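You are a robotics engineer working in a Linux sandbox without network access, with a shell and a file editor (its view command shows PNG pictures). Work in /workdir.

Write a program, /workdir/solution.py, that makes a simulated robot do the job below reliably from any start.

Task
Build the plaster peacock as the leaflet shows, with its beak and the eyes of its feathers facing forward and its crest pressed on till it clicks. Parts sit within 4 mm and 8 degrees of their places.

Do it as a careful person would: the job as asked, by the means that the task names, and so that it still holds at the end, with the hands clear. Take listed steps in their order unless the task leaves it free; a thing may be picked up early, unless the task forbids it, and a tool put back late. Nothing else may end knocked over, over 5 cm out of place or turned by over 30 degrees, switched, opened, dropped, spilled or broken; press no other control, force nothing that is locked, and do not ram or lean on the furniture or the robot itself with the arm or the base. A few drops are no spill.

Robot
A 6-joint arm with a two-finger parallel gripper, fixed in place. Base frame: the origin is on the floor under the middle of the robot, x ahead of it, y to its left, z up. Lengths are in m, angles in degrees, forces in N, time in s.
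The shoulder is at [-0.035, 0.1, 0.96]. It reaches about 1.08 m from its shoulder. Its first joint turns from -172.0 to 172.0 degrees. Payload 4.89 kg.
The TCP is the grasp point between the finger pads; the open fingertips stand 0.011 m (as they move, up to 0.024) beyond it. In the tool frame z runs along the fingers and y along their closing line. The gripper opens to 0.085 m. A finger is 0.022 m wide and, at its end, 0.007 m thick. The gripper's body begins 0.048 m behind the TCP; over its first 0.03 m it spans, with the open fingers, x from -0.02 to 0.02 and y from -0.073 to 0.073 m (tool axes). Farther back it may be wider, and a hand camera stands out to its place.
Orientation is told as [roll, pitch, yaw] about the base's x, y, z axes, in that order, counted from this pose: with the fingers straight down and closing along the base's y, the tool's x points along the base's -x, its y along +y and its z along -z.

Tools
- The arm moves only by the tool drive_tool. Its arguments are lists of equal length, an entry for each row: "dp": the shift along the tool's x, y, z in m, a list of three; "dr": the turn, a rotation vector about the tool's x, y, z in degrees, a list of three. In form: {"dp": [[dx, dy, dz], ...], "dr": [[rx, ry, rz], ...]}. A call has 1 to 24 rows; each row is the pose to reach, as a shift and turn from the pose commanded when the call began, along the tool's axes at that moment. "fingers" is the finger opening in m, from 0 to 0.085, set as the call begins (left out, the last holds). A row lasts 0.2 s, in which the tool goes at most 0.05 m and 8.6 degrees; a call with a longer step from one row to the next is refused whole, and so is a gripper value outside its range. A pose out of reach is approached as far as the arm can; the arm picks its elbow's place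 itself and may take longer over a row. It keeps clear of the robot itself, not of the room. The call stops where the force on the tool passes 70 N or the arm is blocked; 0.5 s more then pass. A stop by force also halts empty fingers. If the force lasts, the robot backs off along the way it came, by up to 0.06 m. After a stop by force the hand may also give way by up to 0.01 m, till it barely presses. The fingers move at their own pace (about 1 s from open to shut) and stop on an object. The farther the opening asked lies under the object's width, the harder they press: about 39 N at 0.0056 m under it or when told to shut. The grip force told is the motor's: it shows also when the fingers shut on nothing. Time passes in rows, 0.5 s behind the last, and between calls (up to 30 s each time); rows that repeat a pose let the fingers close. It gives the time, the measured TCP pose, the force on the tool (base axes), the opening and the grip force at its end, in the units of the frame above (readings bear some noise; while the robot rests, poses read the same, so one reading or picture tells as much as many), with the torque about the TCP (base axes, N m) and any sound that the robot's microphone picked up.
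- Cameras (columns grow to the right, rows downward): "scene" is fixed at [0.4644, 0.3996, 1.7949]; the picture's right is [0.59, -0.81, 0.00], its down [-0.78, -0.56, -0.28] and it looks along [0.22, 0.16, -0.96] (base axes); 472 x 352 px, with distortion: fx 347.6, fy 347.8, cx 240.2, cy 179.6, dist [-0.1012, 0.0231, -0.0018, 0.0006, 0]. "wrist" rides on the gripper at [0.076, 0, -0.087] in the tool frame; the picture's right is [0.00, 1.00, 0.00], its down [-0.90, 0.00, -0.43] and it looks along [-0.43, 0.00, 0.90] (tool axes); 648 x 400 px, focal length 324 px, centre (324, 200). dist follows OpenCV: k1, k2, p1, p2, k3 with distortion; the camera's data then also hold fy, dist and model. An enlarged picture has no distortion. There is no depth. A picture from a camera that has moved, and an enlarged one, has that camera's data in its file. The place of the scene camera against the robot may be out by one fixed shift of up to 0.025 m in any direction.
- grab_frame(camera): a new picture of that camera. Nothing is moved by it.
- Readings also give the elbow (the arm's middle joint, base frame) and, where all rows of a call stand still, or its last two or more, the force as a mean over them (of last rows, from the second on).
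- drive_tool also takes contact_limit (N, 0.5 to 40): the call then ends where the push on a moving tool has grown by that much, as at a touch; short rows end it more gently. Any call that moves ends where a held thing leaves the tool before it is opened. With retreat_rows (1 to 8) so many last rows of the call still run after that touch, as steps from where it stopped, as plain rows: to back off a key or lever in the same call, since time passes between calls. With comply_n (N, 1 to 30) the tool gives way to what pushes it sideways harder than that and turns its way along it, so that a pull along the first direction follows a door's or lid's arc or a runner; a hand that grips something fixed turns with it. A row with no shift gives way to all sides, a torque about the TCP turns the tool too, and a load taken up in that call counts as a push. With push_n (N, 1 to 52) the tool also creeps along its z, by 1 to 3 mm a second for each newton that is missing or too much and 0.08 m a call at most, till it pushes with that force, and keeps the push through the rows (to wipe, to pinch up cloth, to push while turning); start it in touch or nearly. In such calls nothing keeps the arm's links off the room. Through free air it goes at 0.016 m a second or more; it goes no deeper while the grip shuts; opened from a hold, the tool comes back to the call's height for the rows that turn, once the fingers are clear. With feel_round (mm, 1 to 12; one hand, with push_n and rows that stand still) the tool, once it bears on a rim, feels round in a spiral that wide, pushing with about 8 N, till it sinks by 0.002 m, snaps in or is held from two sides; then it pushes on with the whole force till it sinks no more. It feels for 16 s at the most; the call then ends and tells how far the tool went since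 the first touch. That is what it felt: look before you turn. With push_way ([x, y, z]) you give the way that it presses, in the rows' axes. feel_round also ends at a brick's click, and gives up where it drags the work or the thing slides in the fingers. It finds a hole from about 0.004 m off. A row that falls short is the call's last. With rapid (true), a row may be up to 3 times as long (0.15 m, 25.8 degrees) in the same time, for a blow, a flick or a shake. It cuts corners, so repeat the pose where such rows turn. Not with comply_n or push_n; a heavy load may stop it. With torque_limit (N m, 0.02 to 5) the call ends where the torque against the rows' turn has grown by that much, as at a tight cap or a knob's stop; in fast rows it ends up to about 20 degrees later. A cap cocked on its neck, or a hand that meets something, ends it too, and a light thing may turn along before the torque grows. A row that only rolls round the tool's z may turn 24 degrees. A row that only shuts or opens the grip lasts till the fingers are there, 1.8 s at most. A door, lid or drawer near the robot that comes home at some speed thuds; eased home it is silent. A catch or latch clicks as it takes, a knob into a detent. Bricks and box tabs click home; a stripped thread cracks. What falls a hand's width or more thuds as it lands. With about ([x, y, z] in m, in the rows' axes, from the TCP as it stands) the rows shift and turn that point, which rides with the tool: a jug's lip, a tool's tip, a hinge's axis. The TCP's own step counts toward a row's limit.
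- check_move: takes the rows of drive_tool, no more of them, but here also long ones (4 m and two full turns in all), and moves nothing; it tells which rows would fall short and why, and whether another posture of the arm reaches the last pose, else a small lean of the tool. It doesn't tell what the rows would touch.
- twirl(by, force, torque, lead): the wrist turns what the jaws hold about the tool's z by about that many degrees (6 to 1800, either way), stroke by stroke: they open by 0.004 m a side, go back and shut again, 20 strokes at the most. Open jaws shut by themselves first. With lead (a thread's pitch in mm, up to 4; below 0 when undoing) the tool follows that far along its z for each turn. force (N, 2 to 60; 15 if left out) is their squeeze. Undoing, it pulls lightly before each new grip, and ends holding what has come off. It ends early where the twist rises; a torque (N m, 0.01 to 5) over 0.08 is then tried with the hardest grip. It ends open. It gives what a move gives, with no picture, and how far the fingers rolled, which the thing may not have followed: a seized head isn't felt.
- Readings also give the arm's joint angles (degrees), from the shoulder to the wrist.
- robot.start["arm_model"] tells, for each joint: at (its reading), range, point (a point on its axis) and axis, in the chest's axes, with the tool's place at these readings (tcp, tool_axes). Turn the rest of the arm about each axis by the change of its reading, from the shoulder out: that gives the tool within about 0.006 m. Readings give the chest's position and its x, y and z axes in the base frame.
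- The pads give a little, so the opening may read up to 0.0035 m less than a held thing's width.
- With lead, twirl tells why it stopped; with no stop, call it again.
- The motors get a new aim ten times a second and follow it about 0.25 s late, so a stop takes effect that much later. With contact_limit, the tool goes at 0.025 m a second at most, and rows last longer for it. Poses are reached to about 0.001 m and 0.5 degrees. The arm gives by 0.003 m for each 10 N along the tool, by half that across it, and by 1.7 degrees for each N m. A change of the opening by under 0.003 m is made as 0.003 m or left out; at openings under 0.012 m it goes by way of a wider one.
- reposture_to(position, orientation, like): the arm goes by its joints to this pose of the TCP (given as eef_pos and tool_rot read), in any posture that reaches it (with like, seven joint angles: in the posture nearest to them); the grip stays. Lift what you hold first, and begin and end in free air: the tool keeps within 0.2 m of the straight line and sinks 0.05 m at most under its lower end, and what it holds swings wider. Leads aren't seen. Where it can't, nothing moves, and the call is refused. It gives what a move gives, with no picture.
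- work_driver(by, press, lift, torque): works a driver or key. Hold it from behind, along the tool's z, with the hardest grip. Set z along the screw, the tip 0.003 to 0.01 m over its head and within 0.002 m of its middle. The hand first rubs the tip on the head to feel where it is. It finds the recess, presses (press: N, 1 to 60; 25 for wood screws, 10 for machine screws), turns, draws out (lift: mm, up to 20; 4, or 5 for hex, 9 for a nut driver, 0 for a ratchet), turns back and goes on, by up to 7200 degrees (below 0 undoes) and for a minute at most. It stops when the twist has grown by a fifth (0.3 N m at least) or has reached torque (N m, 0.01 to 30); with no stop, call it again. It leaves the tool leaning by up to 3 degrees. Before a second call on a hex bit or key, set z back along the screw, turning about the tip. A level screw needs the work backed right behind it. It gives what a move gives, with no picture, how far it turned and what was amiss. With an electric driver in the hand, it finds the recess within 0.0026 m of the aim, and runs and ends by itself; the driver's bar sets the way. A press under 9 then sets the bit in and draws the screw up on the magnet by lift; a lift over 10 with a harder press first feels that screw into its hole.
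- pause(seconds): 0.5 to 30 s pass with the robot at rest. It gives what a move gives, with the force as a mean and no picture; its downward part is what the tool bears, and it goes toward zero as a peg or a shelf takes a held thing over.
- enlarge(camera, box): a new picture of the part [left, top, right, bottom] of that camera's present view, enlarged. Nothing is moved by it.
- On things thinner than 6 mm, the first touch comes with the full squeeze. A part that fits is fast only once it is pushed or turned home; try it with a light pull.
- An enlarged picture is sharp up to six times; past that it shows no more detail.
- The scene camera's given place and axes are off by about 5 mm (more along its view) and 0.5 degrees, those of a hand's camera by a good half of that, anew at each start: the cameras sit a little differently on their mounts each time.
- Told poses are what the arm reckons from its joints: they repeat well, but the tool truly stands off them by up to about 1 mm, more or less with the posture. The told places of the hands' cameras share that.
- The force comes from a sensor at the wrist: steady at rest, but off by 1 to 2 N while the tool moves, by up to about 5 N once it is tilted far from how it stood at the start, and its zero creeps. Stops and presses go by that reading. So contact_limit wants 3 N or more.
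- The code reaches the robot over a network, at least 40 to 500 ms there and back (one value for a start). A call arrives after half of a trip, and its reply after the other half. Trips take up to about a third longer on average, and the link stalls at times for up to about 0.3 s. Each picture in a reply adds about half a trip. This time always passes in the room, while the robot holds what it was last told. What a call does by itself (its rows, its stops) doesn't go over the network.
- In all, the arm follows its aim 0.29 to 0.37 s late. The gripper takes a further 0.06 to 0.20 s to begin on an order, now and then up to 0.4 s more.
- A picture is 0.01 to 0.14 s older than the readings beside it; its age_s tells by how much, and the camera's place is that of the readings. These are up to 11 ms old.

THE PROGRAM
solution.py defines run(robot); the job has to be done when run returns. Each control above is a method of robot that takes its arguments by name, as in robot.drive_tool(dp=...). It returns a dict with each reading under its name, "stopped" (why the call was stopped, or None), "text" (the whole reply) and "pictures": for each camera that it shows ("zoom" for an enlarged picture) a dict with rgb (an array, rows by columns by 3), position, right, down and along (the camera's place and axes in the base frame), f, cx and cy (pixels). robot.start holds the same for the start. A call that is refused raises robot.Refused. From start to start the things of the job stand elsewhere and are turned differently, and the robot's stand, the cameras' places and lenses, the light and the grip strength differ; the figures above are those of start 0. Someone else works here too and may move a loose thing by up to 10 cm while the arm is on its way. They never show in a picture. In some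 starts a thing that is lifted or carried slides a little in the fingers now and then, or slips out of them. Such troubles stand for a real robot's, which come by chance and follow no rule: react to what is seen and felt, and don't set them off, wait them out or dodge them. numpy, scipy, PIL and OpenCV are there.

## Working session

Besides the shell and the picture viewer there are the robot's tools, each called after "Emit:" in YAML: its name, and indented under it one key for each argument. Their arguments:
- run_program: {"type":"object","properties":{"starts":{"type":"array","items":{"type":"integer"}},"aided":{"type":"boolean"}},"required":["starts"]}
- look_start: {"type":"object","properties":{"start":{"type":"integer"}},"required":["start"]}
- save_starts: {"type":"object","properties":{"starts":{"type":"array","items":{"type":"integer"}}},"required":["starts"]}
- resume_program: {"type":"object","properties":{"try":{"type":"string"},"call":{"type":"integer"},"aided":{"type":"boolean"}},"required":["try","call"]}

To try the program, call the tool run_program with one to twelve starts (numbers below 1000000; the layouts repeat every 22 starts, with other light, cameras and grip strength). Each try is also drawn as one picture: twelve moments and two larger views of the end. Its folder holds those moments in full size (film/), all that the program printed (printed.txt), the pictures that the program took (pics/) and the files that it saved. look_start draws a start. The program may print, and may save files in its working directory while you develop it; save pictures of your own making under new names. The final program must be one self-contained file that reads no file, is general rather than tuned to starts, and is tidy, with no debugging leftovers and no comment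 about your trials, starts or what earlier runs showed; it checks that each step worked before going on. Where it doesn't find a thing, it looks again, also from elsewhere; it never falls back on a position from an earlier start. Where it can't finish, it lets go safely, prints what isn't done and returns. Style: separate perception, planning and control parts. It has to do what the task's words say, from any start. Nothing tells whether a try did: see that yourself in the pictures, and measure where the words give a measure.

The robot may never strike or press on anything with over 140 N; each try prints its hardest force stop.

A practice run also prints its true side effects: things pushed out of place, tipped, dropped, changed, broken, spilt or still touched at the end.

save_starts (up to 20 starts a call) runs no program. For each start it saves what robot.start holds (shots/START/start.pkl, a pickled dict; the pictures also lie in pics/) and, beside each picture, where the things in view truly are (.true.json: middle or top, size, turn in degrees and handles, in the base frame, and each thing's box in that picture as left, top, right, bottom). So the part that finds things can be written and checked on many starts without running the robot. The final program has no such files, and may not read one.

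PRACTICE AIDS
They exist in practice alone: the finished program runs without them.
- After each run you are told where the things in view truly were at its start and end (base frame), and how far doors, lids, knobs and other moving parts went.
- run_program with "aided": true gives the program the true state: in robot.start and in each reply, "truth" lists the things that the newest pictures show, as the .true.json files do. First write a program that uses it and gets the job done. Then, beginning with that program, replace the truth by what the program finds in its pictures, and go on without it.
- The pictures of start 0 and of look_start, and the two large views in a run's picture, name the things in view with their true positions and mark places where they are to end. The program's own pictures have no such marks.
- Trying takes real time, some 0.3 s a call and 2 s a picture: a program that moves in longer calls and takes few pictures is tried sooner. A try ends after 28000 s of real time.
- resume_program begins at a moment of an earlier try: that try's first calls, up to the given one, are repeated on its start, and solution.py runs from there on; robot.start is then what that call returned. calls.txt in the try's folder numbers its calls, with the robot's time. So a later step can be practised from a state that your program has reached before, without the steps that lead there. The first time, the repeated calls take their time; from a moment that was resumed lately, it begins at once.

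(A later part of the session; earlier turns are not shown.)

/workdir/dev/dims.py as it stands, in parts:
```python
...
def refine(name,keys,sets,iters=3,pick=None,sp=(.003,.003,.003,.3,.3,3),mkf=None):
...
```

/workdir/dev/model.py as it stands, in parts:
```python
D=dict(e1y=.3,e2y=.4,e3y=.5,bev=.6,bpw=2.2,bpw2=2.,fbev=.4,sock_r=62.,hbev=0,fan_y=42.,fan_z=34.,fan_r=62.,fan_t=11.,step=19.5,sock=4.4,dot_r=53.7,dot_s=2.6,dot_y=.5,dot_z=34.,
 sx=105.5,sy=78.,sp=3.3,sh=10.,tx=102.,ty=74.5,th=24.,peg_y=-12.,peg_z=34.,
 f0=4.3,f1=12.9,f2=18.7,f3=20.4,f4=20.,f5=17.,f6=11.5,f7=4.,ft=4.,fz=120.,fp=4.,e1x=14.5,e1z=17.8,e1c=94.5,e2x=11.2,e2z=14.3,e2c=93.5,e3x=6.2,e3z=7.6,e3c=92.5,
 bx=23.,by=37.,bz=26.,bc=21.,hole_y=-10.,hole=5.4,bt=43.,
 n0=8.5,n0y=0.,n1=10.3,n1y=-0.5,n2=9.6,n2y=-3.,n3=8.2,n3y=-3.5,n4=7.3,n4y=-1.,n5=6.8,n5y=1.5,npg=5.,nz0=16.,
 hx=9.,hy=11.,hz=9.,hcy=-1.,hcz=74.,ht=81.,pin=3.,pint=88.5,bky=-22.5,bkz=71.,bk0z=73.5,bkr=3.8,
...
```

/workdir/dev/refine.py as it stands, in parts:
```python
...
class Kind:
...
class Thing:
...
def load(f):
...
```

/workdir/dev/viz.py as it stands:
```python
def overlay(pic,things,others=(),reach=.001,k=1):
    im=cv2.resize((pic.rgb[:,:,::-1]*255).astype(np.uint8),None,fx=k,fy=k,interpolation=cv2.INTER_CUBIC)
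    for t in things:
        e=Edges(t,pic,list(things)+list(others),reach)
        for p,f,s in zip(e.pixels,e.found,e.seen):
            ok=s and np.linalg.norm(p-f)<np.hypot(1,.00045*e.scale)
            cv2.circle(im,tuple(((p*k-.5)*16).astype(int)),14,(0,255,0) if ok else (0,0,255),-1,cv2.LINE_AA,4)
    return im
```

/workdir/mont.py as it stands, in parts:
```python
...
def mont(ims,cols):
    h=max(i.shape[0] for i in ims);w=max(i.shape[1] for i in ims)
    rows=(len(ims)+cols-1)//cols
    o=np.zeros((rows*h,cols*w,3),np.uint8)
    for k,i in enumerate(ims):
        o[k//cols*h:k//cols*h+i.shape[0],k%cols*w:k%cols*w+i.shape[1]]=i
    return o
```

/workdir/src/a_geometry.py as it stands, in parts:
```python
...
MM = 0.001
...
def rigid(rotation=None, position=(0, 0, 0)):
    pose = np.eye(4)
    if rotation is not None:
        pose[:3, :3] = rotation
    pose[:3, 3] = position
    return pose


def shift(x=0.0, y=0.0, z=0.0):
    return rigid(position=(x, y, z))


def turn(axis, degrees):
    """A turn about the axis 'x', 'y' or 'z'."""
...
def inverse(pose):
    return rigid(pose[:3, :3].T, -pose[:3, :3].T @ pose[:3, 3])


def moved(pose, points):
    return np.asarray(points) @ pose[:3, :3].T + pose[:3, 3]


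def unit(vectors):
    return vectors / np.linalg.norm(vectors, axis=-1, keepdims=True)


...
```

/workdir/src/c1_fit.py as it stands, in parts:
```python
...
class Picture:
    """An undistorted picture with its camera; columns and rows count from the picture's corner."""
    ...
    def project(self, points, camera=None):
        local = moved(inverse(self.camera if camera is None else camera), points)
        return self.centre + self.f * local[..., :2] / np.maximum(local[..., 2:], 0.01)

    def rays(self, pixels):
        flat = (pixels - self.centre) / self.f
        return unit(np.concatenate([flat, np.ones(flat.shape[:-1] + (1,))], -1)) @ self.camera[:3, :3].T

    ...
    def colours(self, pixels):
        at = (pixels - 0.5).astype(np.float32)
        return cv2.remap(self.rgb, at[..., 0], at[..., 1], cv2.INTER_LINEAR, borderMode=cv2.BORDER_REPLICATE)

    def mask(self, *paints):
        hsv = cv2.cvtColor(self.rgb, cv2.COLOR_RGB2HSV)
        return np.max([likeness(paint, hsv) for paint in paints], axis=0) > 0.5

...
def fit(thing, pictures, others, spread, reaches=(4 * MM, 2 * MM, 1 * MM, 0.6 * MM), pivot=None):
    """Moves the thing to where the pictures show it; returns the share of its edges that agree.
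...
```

View /workdir/s_body.png

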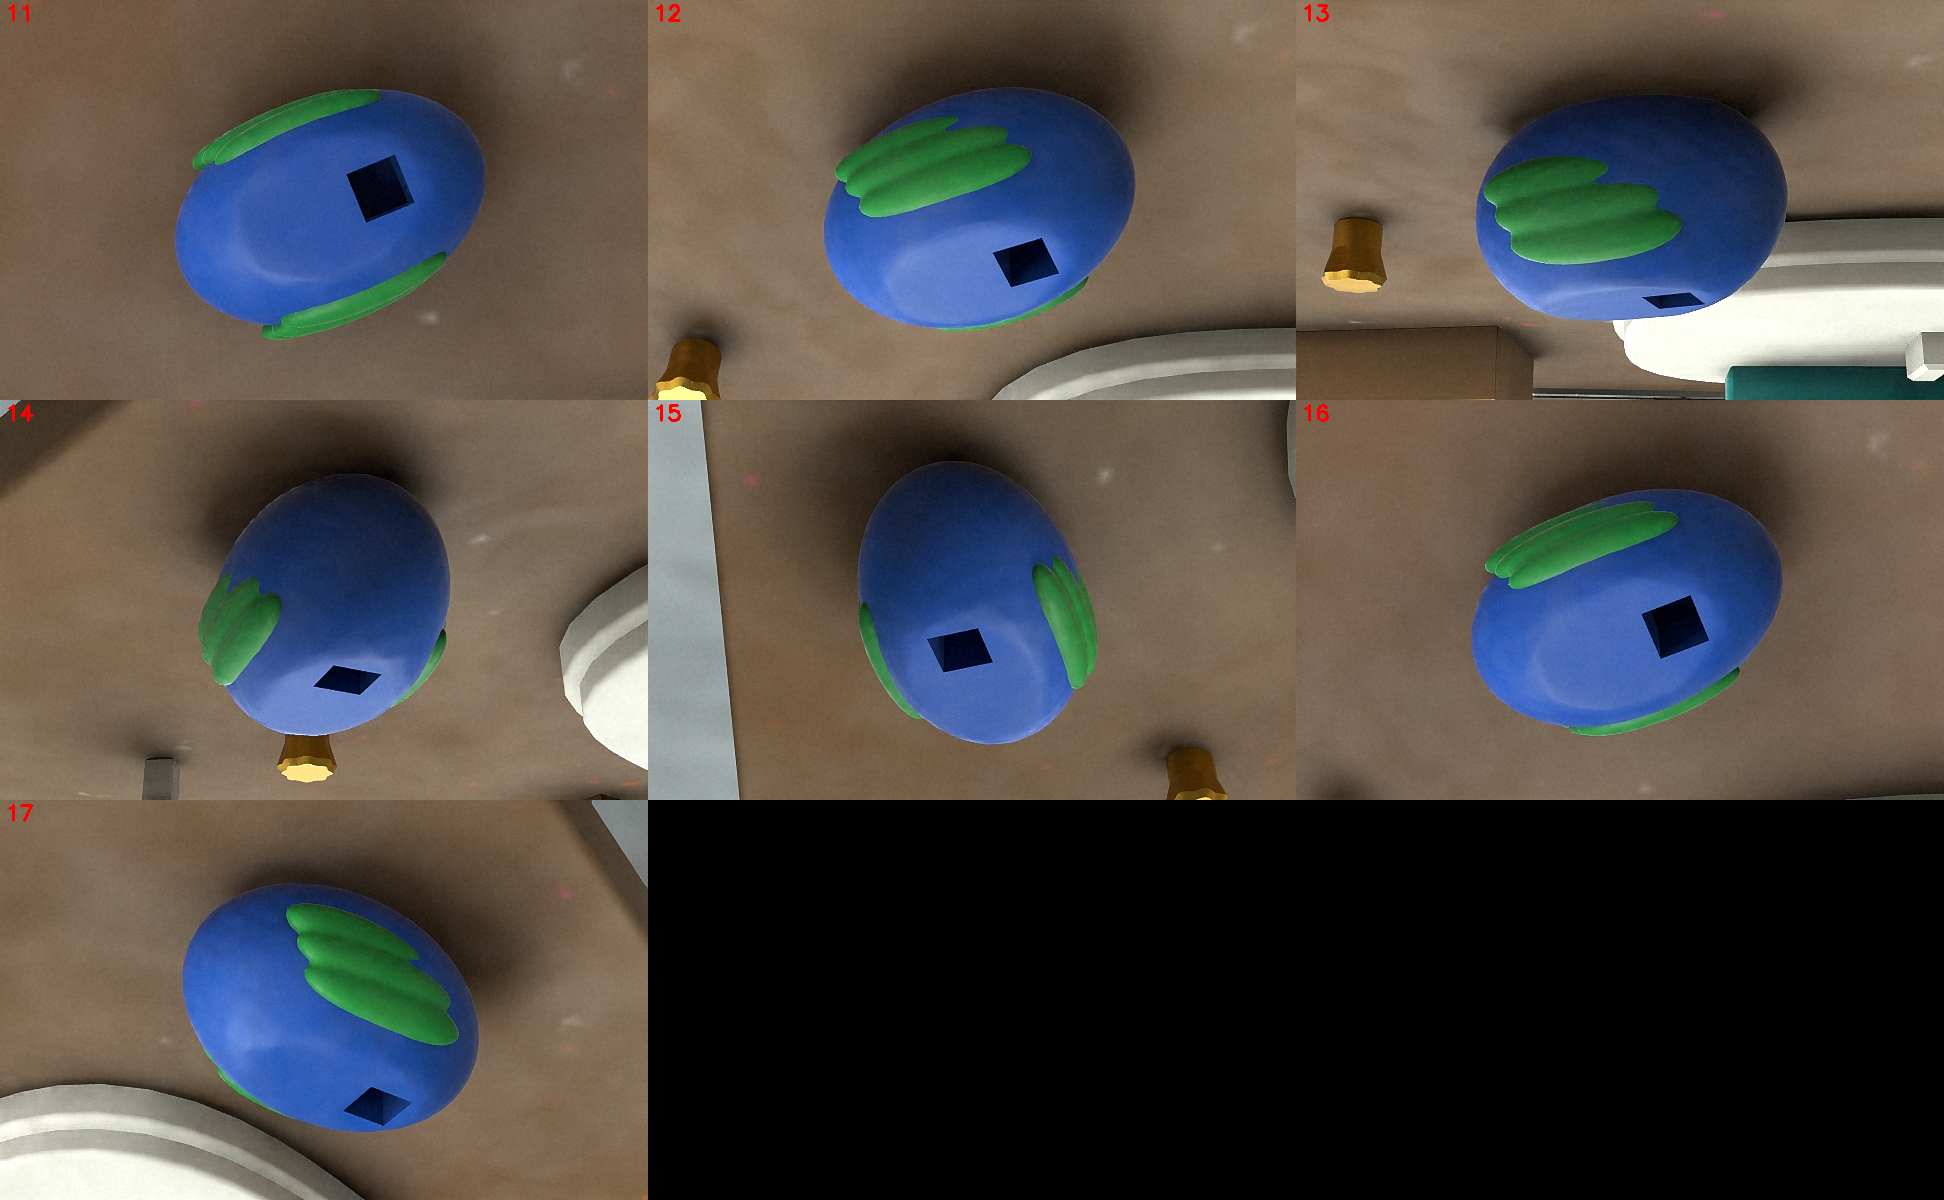

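View /workdir/s_neck.png

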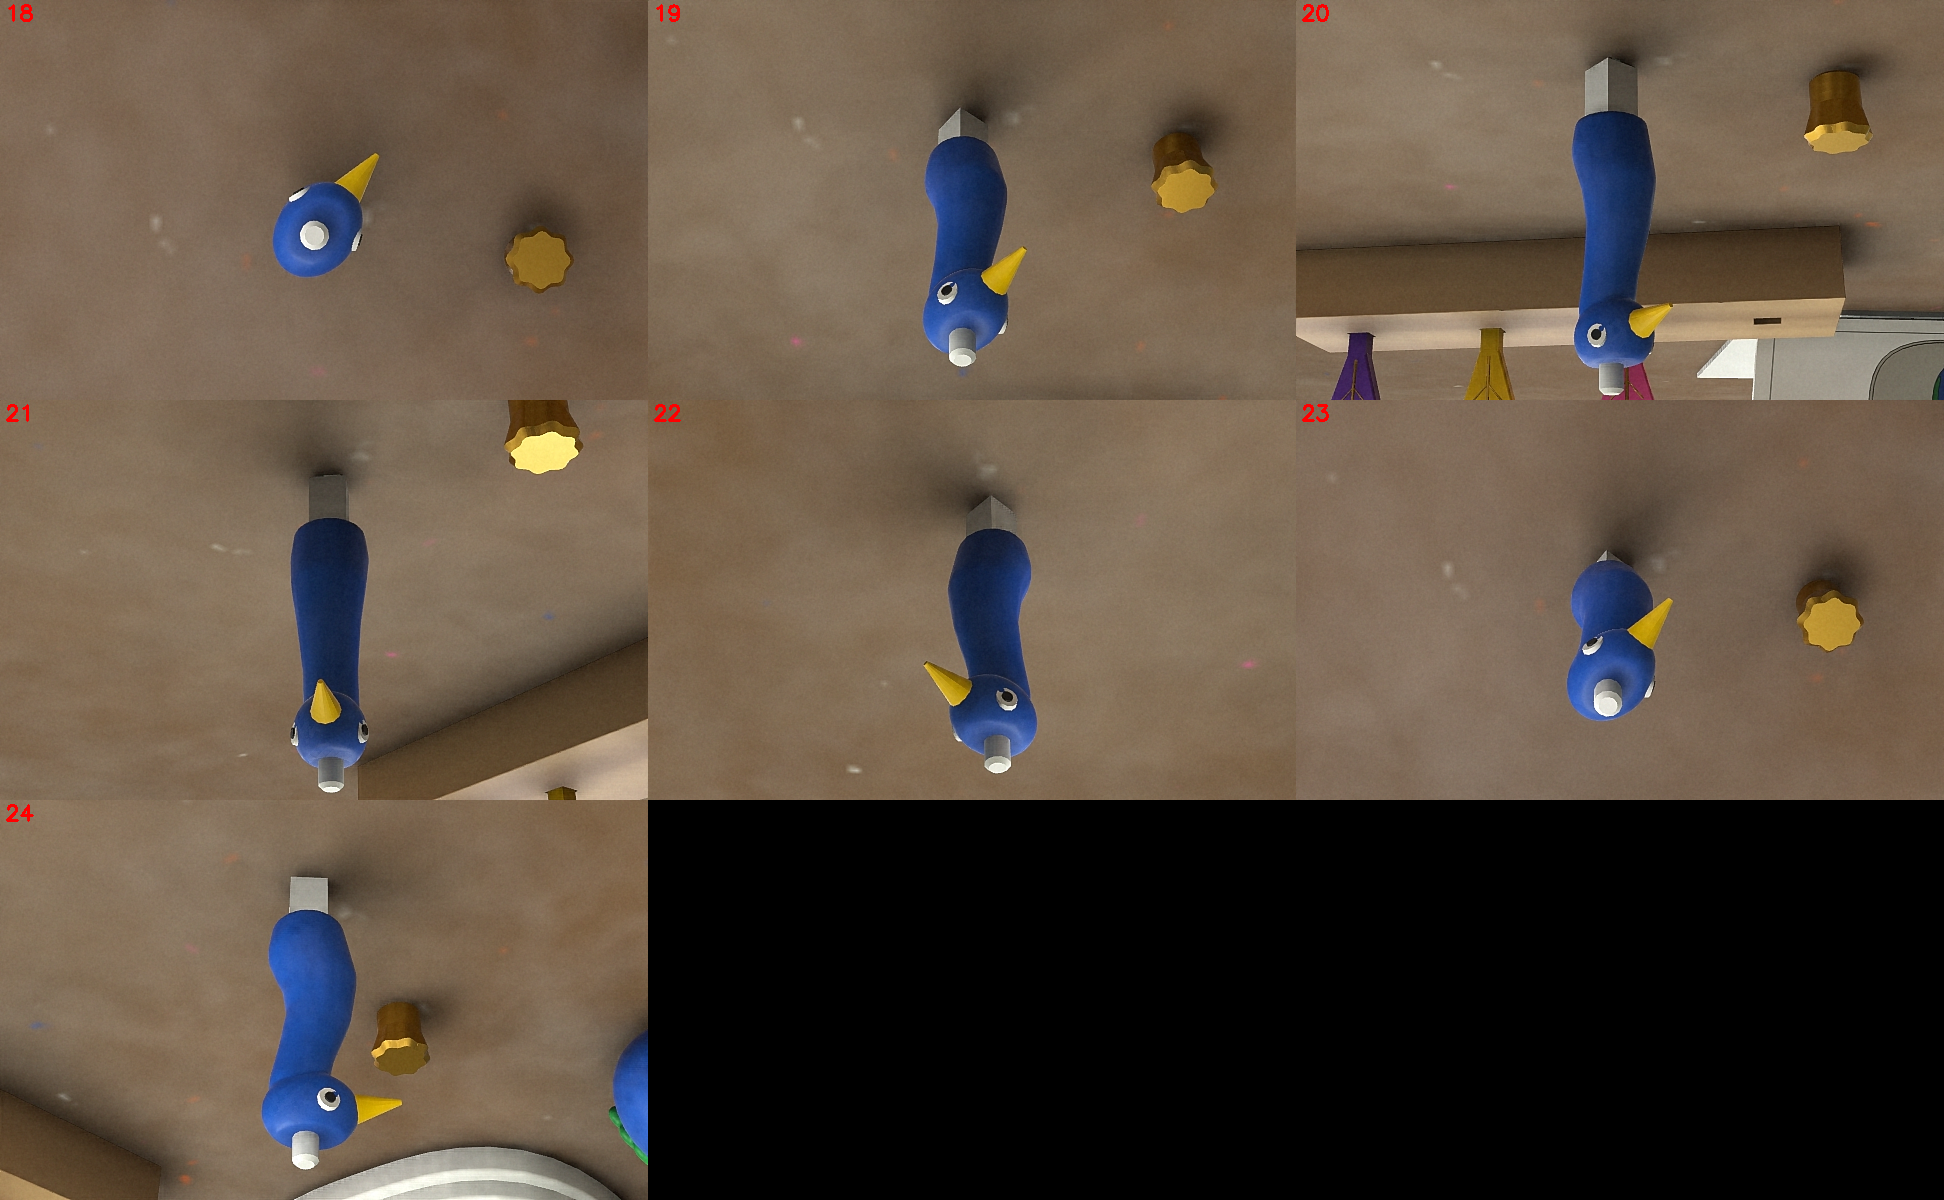

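```bash
cd /workdir; cat > dev/t3.py <<'E'
__name__='x';exec(open('dev/refine.py').read())
from scipy.optimize import minimize
th,pics,c,e=load('data/3.pkl')
bp=[p for n,p in pics if n=='body'];t=[t for t in th if t.name=='body'][0]
print(fit(t,bp,th,[.003,.003,.0005,.01,.01,3]))
O=[];R=[];G=[]
for p in bp:
    g=p.mask('green');b=p.mask('blue');m=cv2.dilate(g.astype(np.uint8),np.ones((41,41)))>0
    v,u=np.nonzero(m[::3,::3]);px=np.c_[u,v]*3+.5
    back=inverse(t.pose);R.append(p.rays(px)@back[:3,:3].T);O.append(np.tile(moved(back,p.camera[:3,3])*1e3,(len(u),1)));G.append(g[::3,::3][v,u])
O,R,G=map(np.concatenate,(O,R,G))
def hit(c,r):
    o=(O-c)/r;d=R/r;a=(d*d).sum(1);b=(o*d).sum(1);q=b*b-a*((o*o).sum(1)-1)
    return np.where(q>0,(-b-np.sqrt(abs(q)))/a,1e3+np.sqrt(abs(q)/a)),q/a
db,_=hit(np.array([0,0,20.2]),np.array([24.7,36.7,27.35]))
def res(x):
    s=[]
    for k in range(3):
        for sg in(-1,1):
            c=x[6*k:6*k+3]*[sg,1,1];d,q=hit(c,x[6*k+3:6*k+6])
            s.append(np.minimum(q*2.5,np.where(q>0,db-d,9)))
    return np.r_[1/(1+np.exp(-np.clip(np.max(s,0)*4,-30,30)))-G,(x-x0)*.1]
x0=np.array([20,4,31,4,23,5, 21,7,25,4,21,5, 21,11,19,4,17,5.])
r=least_squares(res,x0,max_nfev=60);print(r.x.reshape(3,6),(abs(r.fun)>.5).mean())
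E
python dev/t3.py
```

```text
0.8345454545454546
[[19.53 -0.36 32.39  3.35 19.26  5.75]
 [21.8   3.4  26.3   3.38 18.44  5.47]
 [22.13  7.78 19.9   3.44 16.41  4.98]] 0.037457000891833354
```

View /workdir/s_plinth.png

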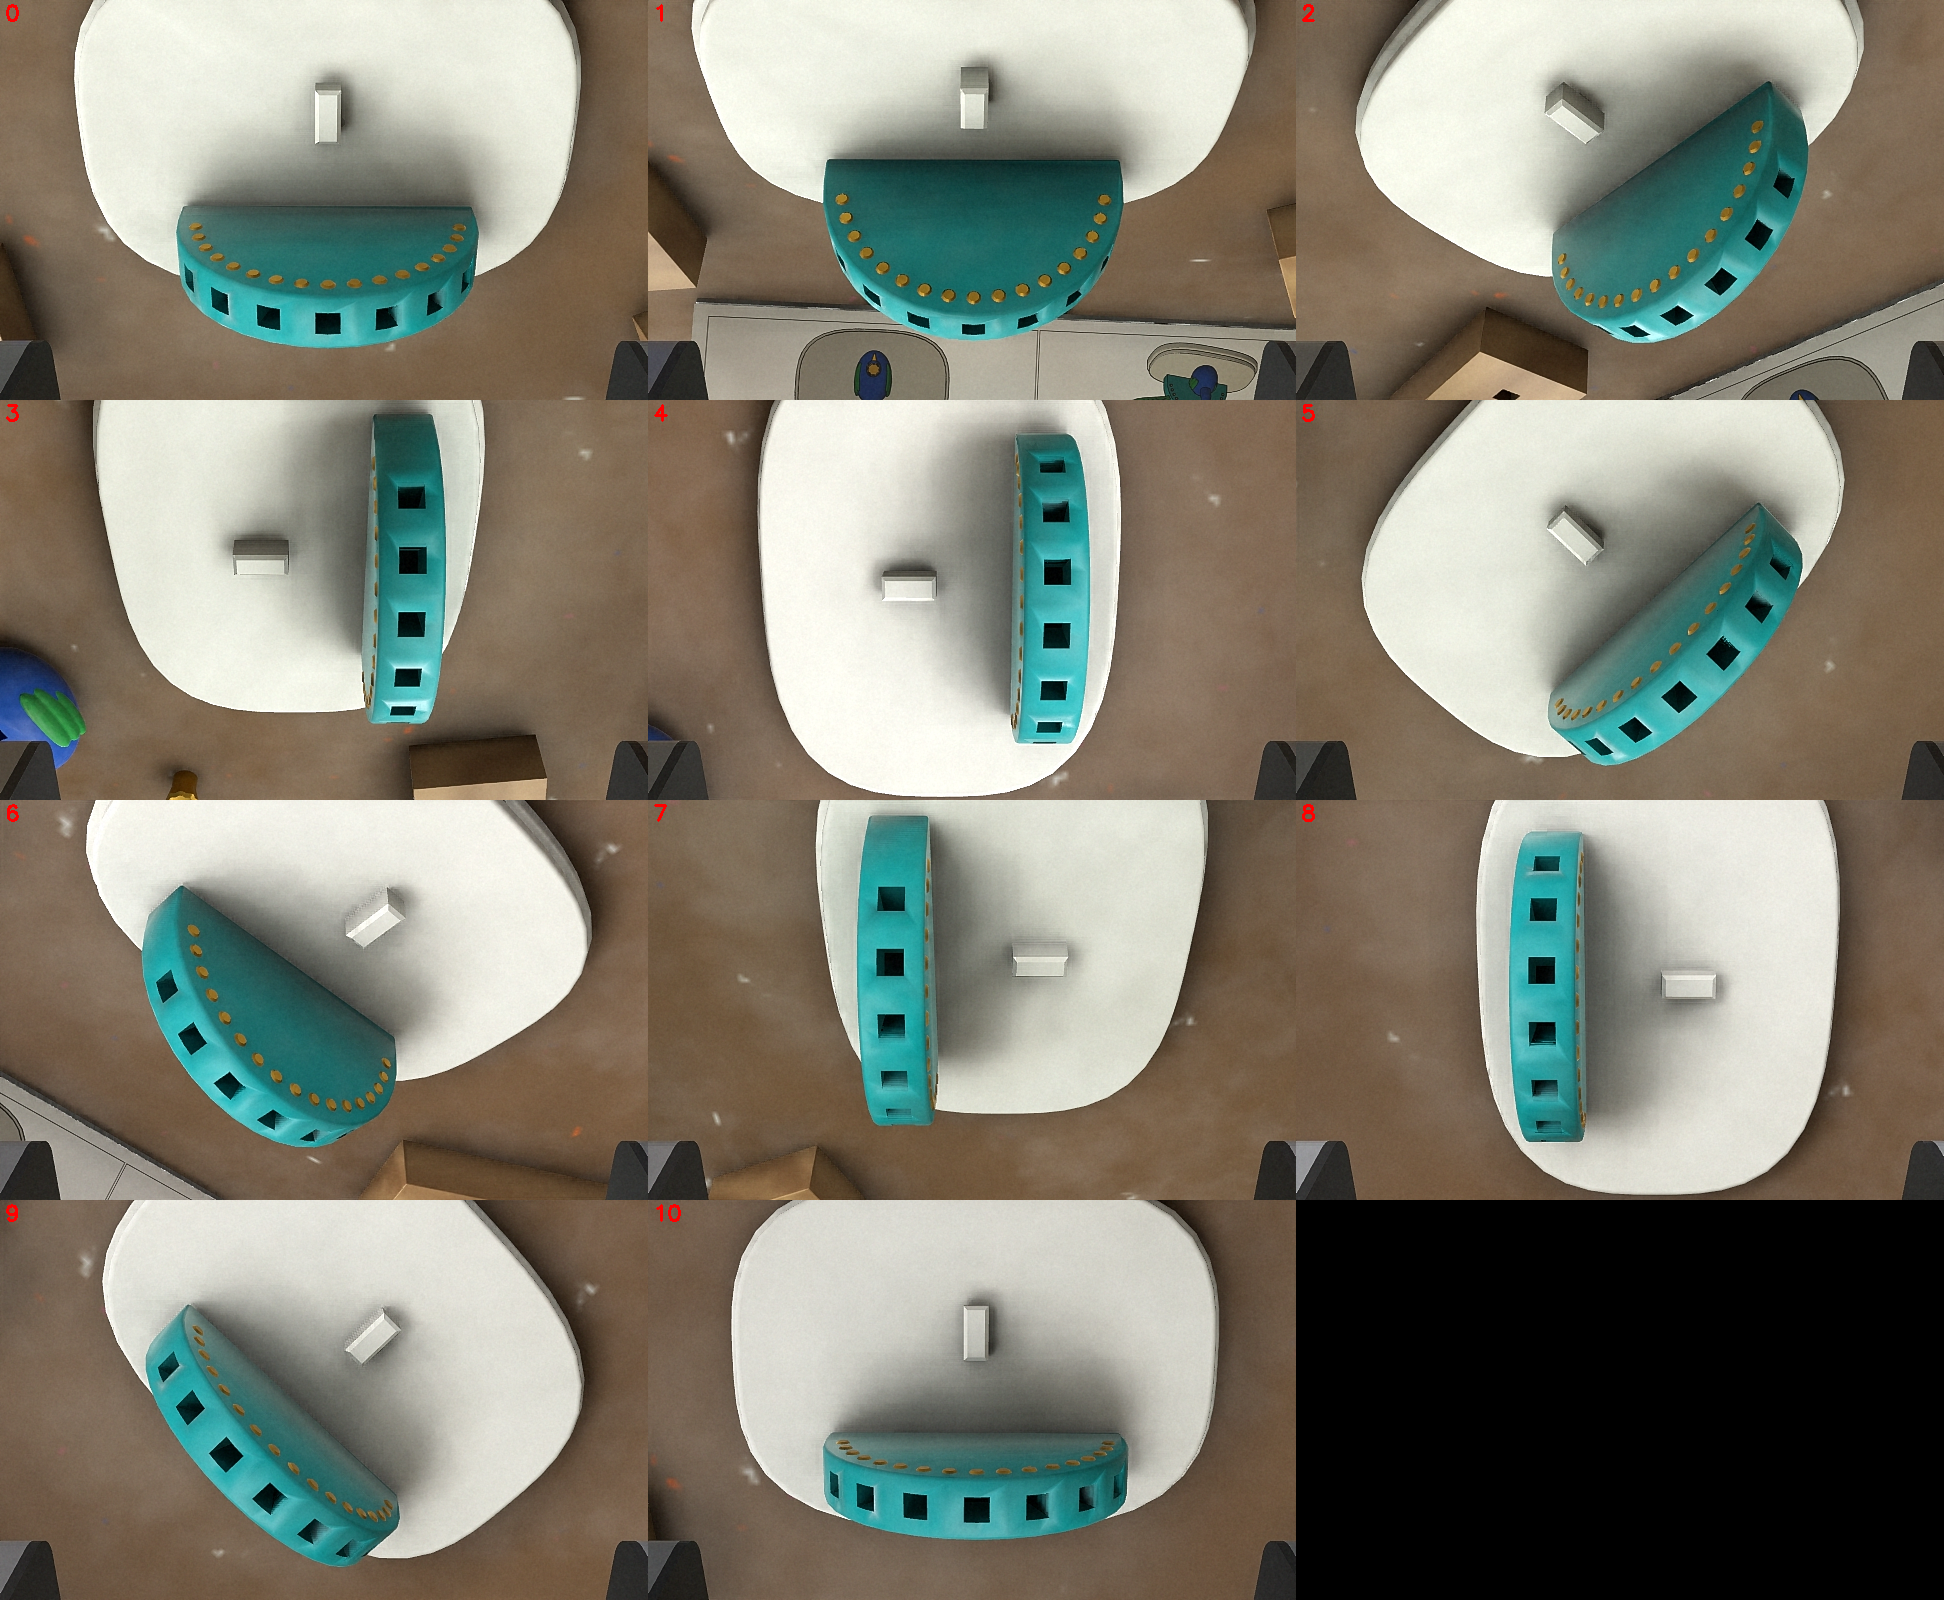

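```bash
cd /workdir; cat > dev/t3.py <<'E'
__name__='x';exec(open('dev/refine.py').read())
D.update(step=20.,dot_z=34.,dot_r=54.,fan_t=11.,bev=1.0)
th,pics,c,e=load('data/3.pkl');print(e*1e3)
bp=[p for n,p in pics if n=='plinth'];t=[t for t in th if t.name=='plinth'][0]
ims=[]
for z in (33,34,35,36):
  for k in (0,1,3,4,7,9):
    p=bp[k];u=Thing('x',t.kind,t.pose)
    X,Y=np.meshgrid(np.arange(-12,12,.1)+.05,np.arange(-28,4,.1)+.05)
    im=(p.colours(p.project(moved(t.pose,np.stack([X,Y,X*0+z],-1)*MM)))[:,:,::-1]*255).astype(np.uint8).copy()
    cv2.rectangle(im,(120-36,160-96),(120+36,160+96),(0,0,255),1)
    ims.append(im)
cv2.imwrite('m0.png',mont(ims,6))
# socket centres
for f in ('data/3.pkl','data/7.pkl','data/8.pkl','data/2.pkl'):
  th,pics,c,e=load(f);bp=[p for n,p in pics if n=='plinth'];t=[t for t in th if t.name=='plinth'][0]
  out=[]
  for k in range(7):
    pc=t.kind.pieces[2+k];K=Kind([pc]);K.radius=.03;u=Thing('s',K,t.pose)
    T=t.pose@shift(0,.042,.034)@turn('y',20*(k-3))
    good=[p for p in bp if unit(p.camera[:3,3]-T[:3,3])@T[:3,2]>.45]
    if len(good)<2: out.append([0,0,0]);continue
    fit(u,good,[],[.002,.002,.002,.001,.001,.001],reaches=(.001,.001,.0006))
    out.append(moved(inverse(T),moved(u.pose@inverse(t.pose)@T,[0,0,.062]))*1e3)
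  print(f,e[2]*1e3);print(np.array(out).T)
E
python dev/t3.py
```

```text
[   0.18    0.96   -0.08    6.2    11.12 -441.35]
data/3.pkl -0.08141457914423444
[[ 0.2  -0.03  0.02  0.01  0.1   0.08 -0.1 ]
 [-0.03  0.06 -0.   -0.01  0.02 -0.03 -0.14]
 [62.31 61.94 61.98 61.93 61.85 62.   62.39]]
data/7.pkl 1.3050214249218373
[[ 0.   -0.38 -0.3   0.09  0.15 -0.32 -0.58]
 [ 0.    0.2   0.33  0.29  0.09 -0.38 -0.2 ]
 [ 0.   61.62 61.25 61.26 61.68 62.56 62.49]]
data/8.pkl 0.5972198914212523
[[ 0.    0.34 -0.01  0.03  0.01  0.01 -0.09]
 [ 0.   -0.32 -0.05 -0.   -0.05 -0.07 -0.03]
 [ 0.   62.2  61.89 61.76 61.81 61.96 62.07]]
data/2.pkl 0.7772966622381361
[[ 0.    0.05 -0.07  0.04  0.05  0.09  0.08]
 [ 0.   -0.17 -0.05  0.01 -0.01 -0.02  0.  ]
 [ 0.   62.06 61.89 61.73 61.78 61.88 61.95]]
```

View /workdir/m0.png

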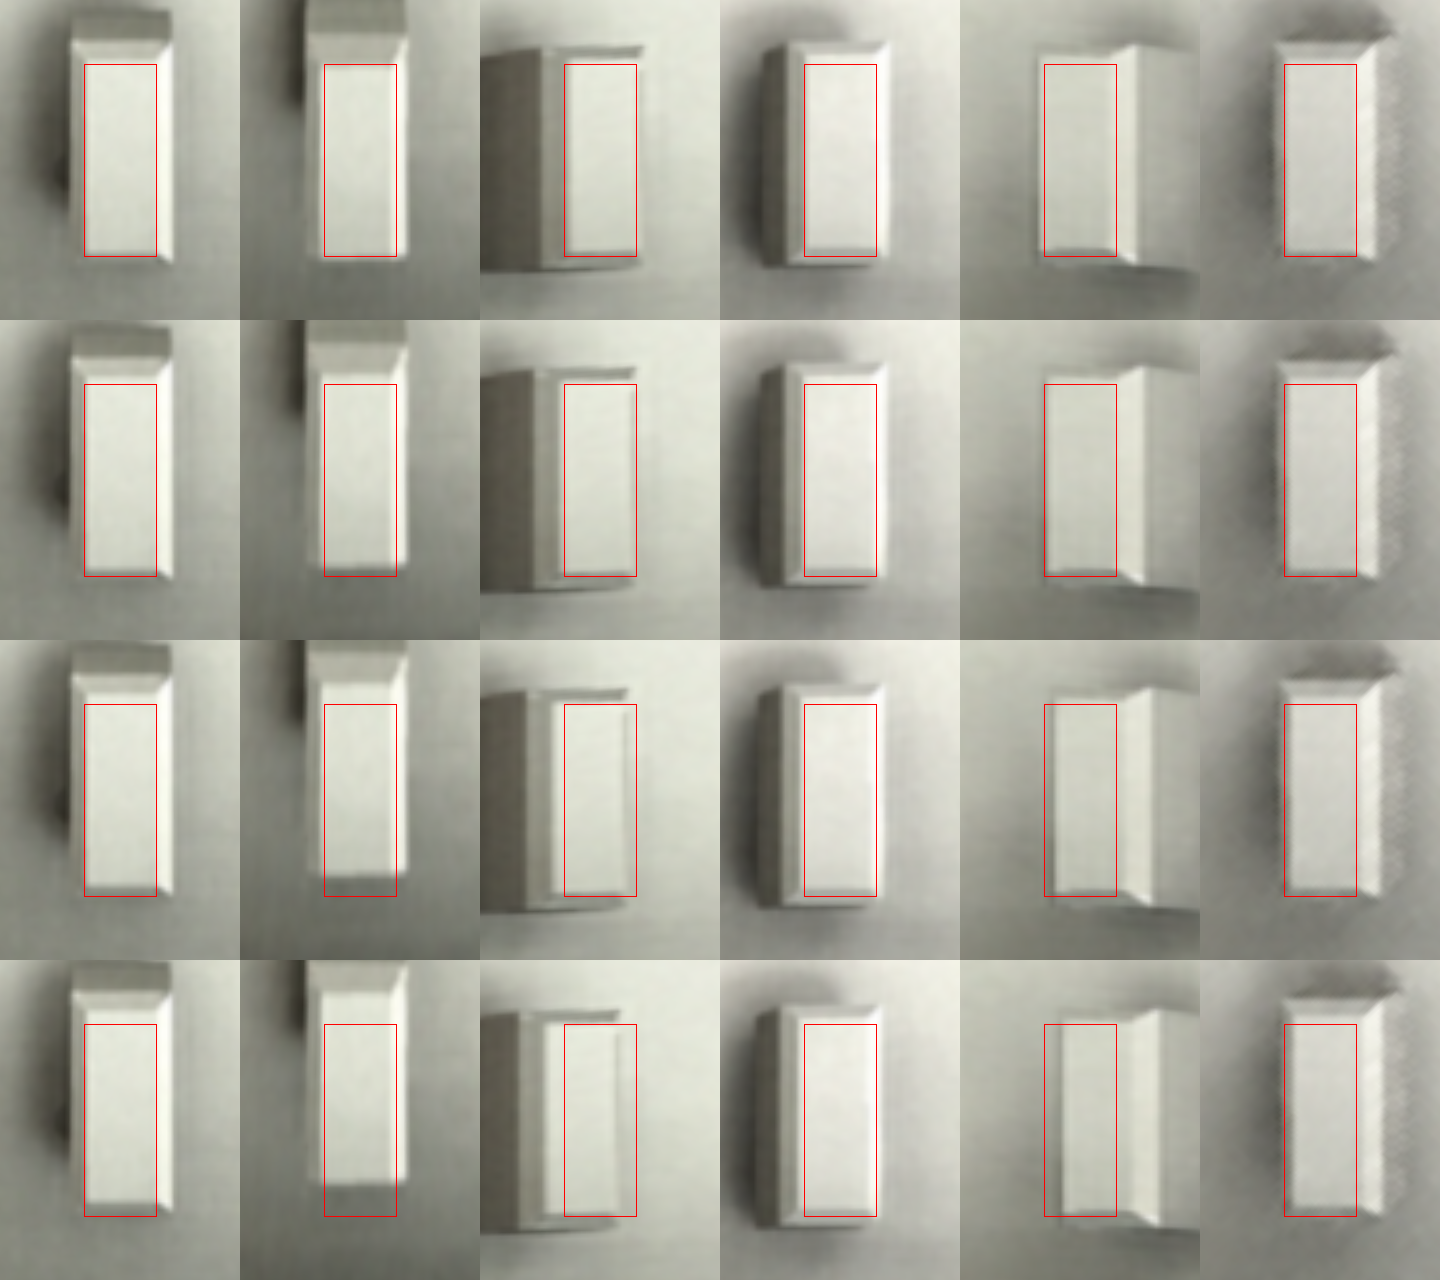

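```bash
cd /workdir; cat > dev/t3.py <<'E'
__name__='x';exec(open('dev/refine.py').read())
for s in (0,1,5,9,14,21):
    st=pickle.load(open(f'shots/{s}/start.pkl','rb'));print(st['eef_pos'],st['tool_rot'],st['chest position'],st['gripper_width'])
print(st.keys())
ims=[]
for s in (0,8,14):
    T,log=pickle.load(open(f'data/{s}.pkl','rb'))
    L=[o for o in T if 'leaf' in o['name']]; print(L[:1], {o['name'] for o in T}-{'x'} if s==0 else '')
    o=L[0];P=rigid(turn('z',o['yaw'])[:3,:3],(*o['centre'][:2],.74))
    for l in (log[0],log[2],log[6]):
        p=Picture(l[3]);im=np.asarray(l[3]['rgb'])[:,:,::-1].copy()
        q=p.project(moved(P,np.array([(-210,-96.5,0),(210,-96.5,0),(210,0,265),(-210,0,265)])*MM))
        cv2.polylines(im,[q.round().astype(np.int32)],True,(0,0,255),1);ims.append(im)
cv2.imwrite('m0.png',mont(ims,3))
E
python dev/t3.py
```

```text
[0.3885, 0.4966, 1.0506] [0.0, 0.0, 0.1] [-0.0001, -0.0001, 0.9601] 0.0852
[0.5419, 0.2598, 1.0536] [0.0, 0.0, 0.0] [-0.0001, 0.0002, 0.96] 0.0851
[0.5997, 0.0547, 1.0729] [0.0, 0.0, 0.1] [0.0001, -0.0, 0.9602] 0.0852
[0.5602, 0.2978, 1.0807] [0.0, -0.1, 0.1] [-0.0, 0.0001, 0.9599] 0.0853
[0.6157, 0.1452, 1.0882] [0.0, 0.0, 0.0] [-0.0001, 0.0, 0.9601] 0.0853
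[0.0895, 0.5487, 1.0109] [0.0, 0.0, 0.0] [0.0001, 0.0, 0.9598] 0.0851
dict_keys(['stopped', 'text', 'clock', 'eef_pos', 'tool_rot', 'force', 'ft_torque', 'gripper_width', 'finger_force', 'joint angles', 'elbow', 'chest position', 'chest axes', 'pictures', 'arm_model'])
[{'name': 'leaflet', 'centre': [0.866, 0.801, 0.873], 'size': [0.42, 0.193, 0.265], 'yaw': -25.0, 'tilt': 0, 'foot_top_z': [0.74, 1.005]}] {'peacock crest', 'peacock neck', 'pink tail feather', 'peacock body', 'yellow tail feather', 'drying block', 'leaflet', 'peacock plinth', 'purple tail feather', 'green tail feather'}
[{'name': 'leaflet', 'centre': [0.83, 0.664, 0.873], 'size': [0.42, 0.193, 0.265], 'yaw': -48.0, 'tilt': 0, 'foot_top_z': [0.74, 1.005]}] 
[{'name': 'leaflet', 'centre': [0.74, 0.935, 0.873], 'size': [0.42, 0.193, 0.265], 'yaw': -58.0, 'tilt': 0, 'foot_top_z': [0.74, 1.005]}] 
```

View /workdir/m0.png

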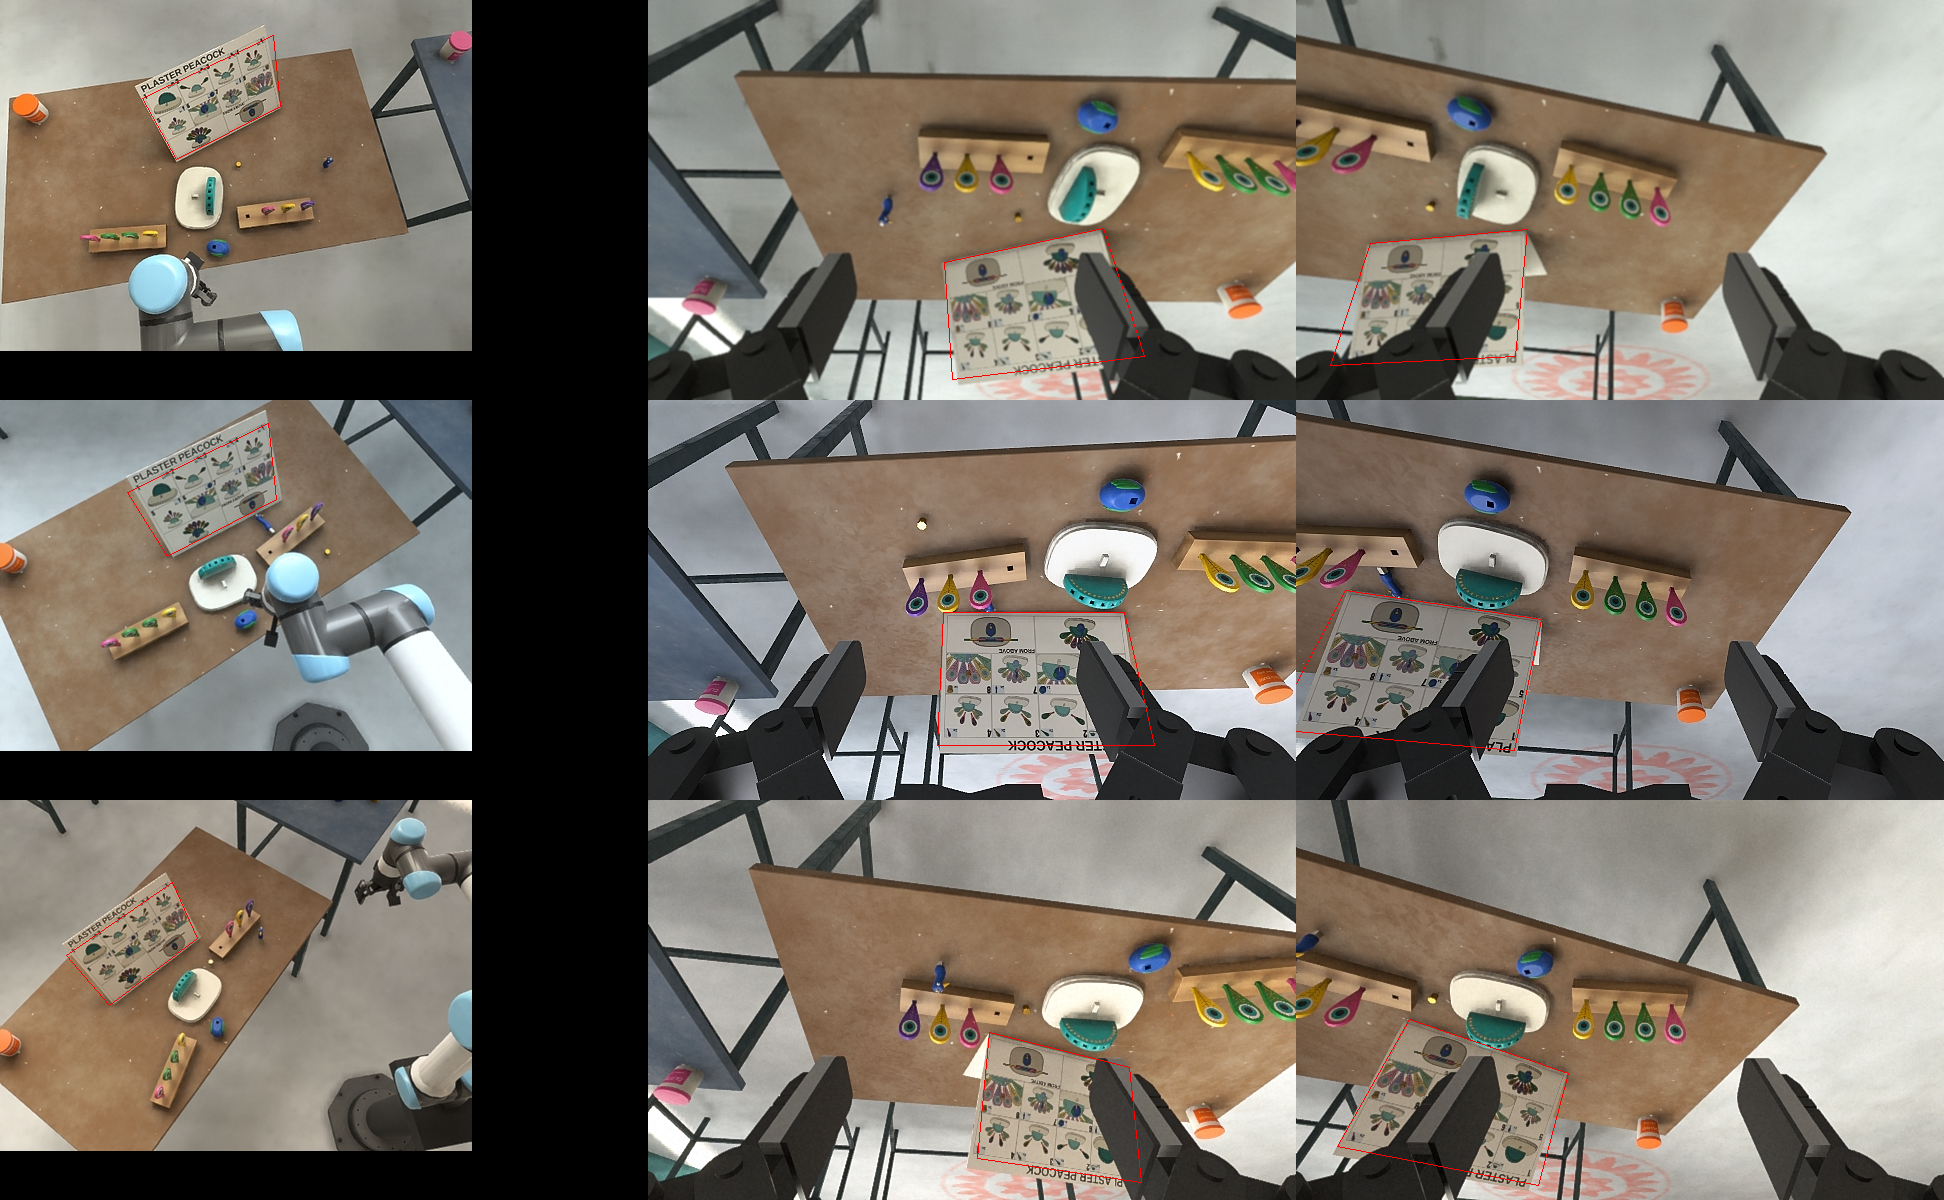

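```bash
cd /workdir; cat > dev/t3.py <<'E'
__name__='x';exec(open('dev/refine.py').read())
def hsv(c): return cv2.cvtColor(np.float32(c)[None,None],cv2.COLOR_RGB2HSV)[0,0]
for f in sorted(glob.glob('data/*.pkl')):
    T,log=pickle.load(open(f,'rb'))
    ov=[Picture(l[3]) for l in log if l[0]=='over']
    if not ov: continue
    def P(n): o=[o for o in T if n in o['name']][0];return rigid(turn('z',o['yaw'])[:3,:3],(*o['centre'][:2],.74))
    p=ov[1]
    g=np.random.default_rng(0).uniform(-1,1,(1,400,3))
    sl=np.median(p.colours(p.project(moved(P('plinth'),g*[.08,.03,0]+[0,-.03,.024])))[0],0)
    lf=p.colours(p.project(moved(P('leaf'),g*[.2,0,0]+[0,-.091,.01])))[0];lf=np.median(lf,0)
    tb=p.colours(p.project(moved(P('plinth'),g*[.25,.15,0])))[0];h=cv2.cvtColor(tb[None],cv2.COLOR_RGB2HSV)[0];ok=(h[:,1]>.15)&(abs(h[:,0]-28)<20)
    gain=sl.mean()/sl
    h2=cv2.cvtColor(np.float32(tb[ok]*gain)[None],cv2.COLOR_RGB2HSV)[0]
    print(f,'slab',hsv(sl),'leaf',hsv(lf),hsv(lf*gain)[1].round(2),'table sat',np.percentile(h[ok,1],[3,50,97]),np.percentile(h2[:,1],[3,50,97]),'hue',np.percentile(h2[:,0],[3,97]))
E
python dev/t3.py
```

```text
data/0.pkl slab [56.23  0.11  0.87] leaf [44.71  0.13  0.57] 0.03 table sat [0.2  0.39 0.47] [0.11 0.31 0.41] hue [23.19 33.96]
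data/11.pkl slab [60.84  0.07  0.92] leaf [45.06  0.1   0.71] 0.03 table sat [0.3  0.4  0.48] [0.25 0.36 0.44] hue [24.16 29.39]
data/13.pkl slab [152.71   0.02   0.86] leaf [125.74   0.01   0.64] 0.01 table sat [0.21 0.32 0.38] [0.22 0.32 0.38] hue [23.6  27.52]
data/14.pkl slab [47.46  0.08  1.  ] leaf [34.6   0.22  0.58] 0.15 table sat [0.18 0.41 0.62] [0.1  0.35 0.59] hue [24.41 39.57]
data/16.pkl slab [41.21  0.07  0.95] leaf [29.34  0.12  0.6 ] 0.05 table sat [0.19 0.38 0.43] [0.14 0.33 0.39] hue [22.66 27.85]
data/17.pkl slab [56.93  0.08  1.  ] leaf [33.07  0.22  0.71] 0.16 table sat [0.19 0.44 0.49] [0.12 0.39 0.44] hue [22.4 27.5]
data/19.pkl slab [28.5  0.1  1. ] leaf [27.08  0.13  0.83] 0.04 table sat [0.18 0.39 0.46] [0.09 0.32 0.4 ] hue [22.76 34.74]
data/2.pkl slab [9.68 0.   1.  ] leaf [37.83  0.08  0.75] 0.08 table sat [0.22 0.31 0.53] [0.22 0.31 0.53] hue [25.38 37.09]
data/21.pkl slab [108.83   0.04   0.91] leaf [54.63  0.05  0.69] 0.04 table sat [0.24 0.33 0.41] [0.24 0.32 0.4 ] hue [24.02 28.52]
data/5.pkl slab [39.5   0.04  1.  ] leaf [37.55  0.1   0.83] 0.06 table sat [0.17 0.35 0.42] [0.13 0.32 0.39] hue [26.24 36.51]
data/7.pkl slab [115.16   0.01   0.86] leaf [81.5   0.05  0.54] 0.03 table sat [0.22 0.29 0.51] [0.22 0.29 0.51] hue [26.2  34.58]
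data/8.pkl slab [6.59 0.   0.94] leaf [33.97  0.08  0.61] 0.08 table sat [0.24 0.32 0.59] [0.24 0.32 0.59] hue [23.63 38.41]
```

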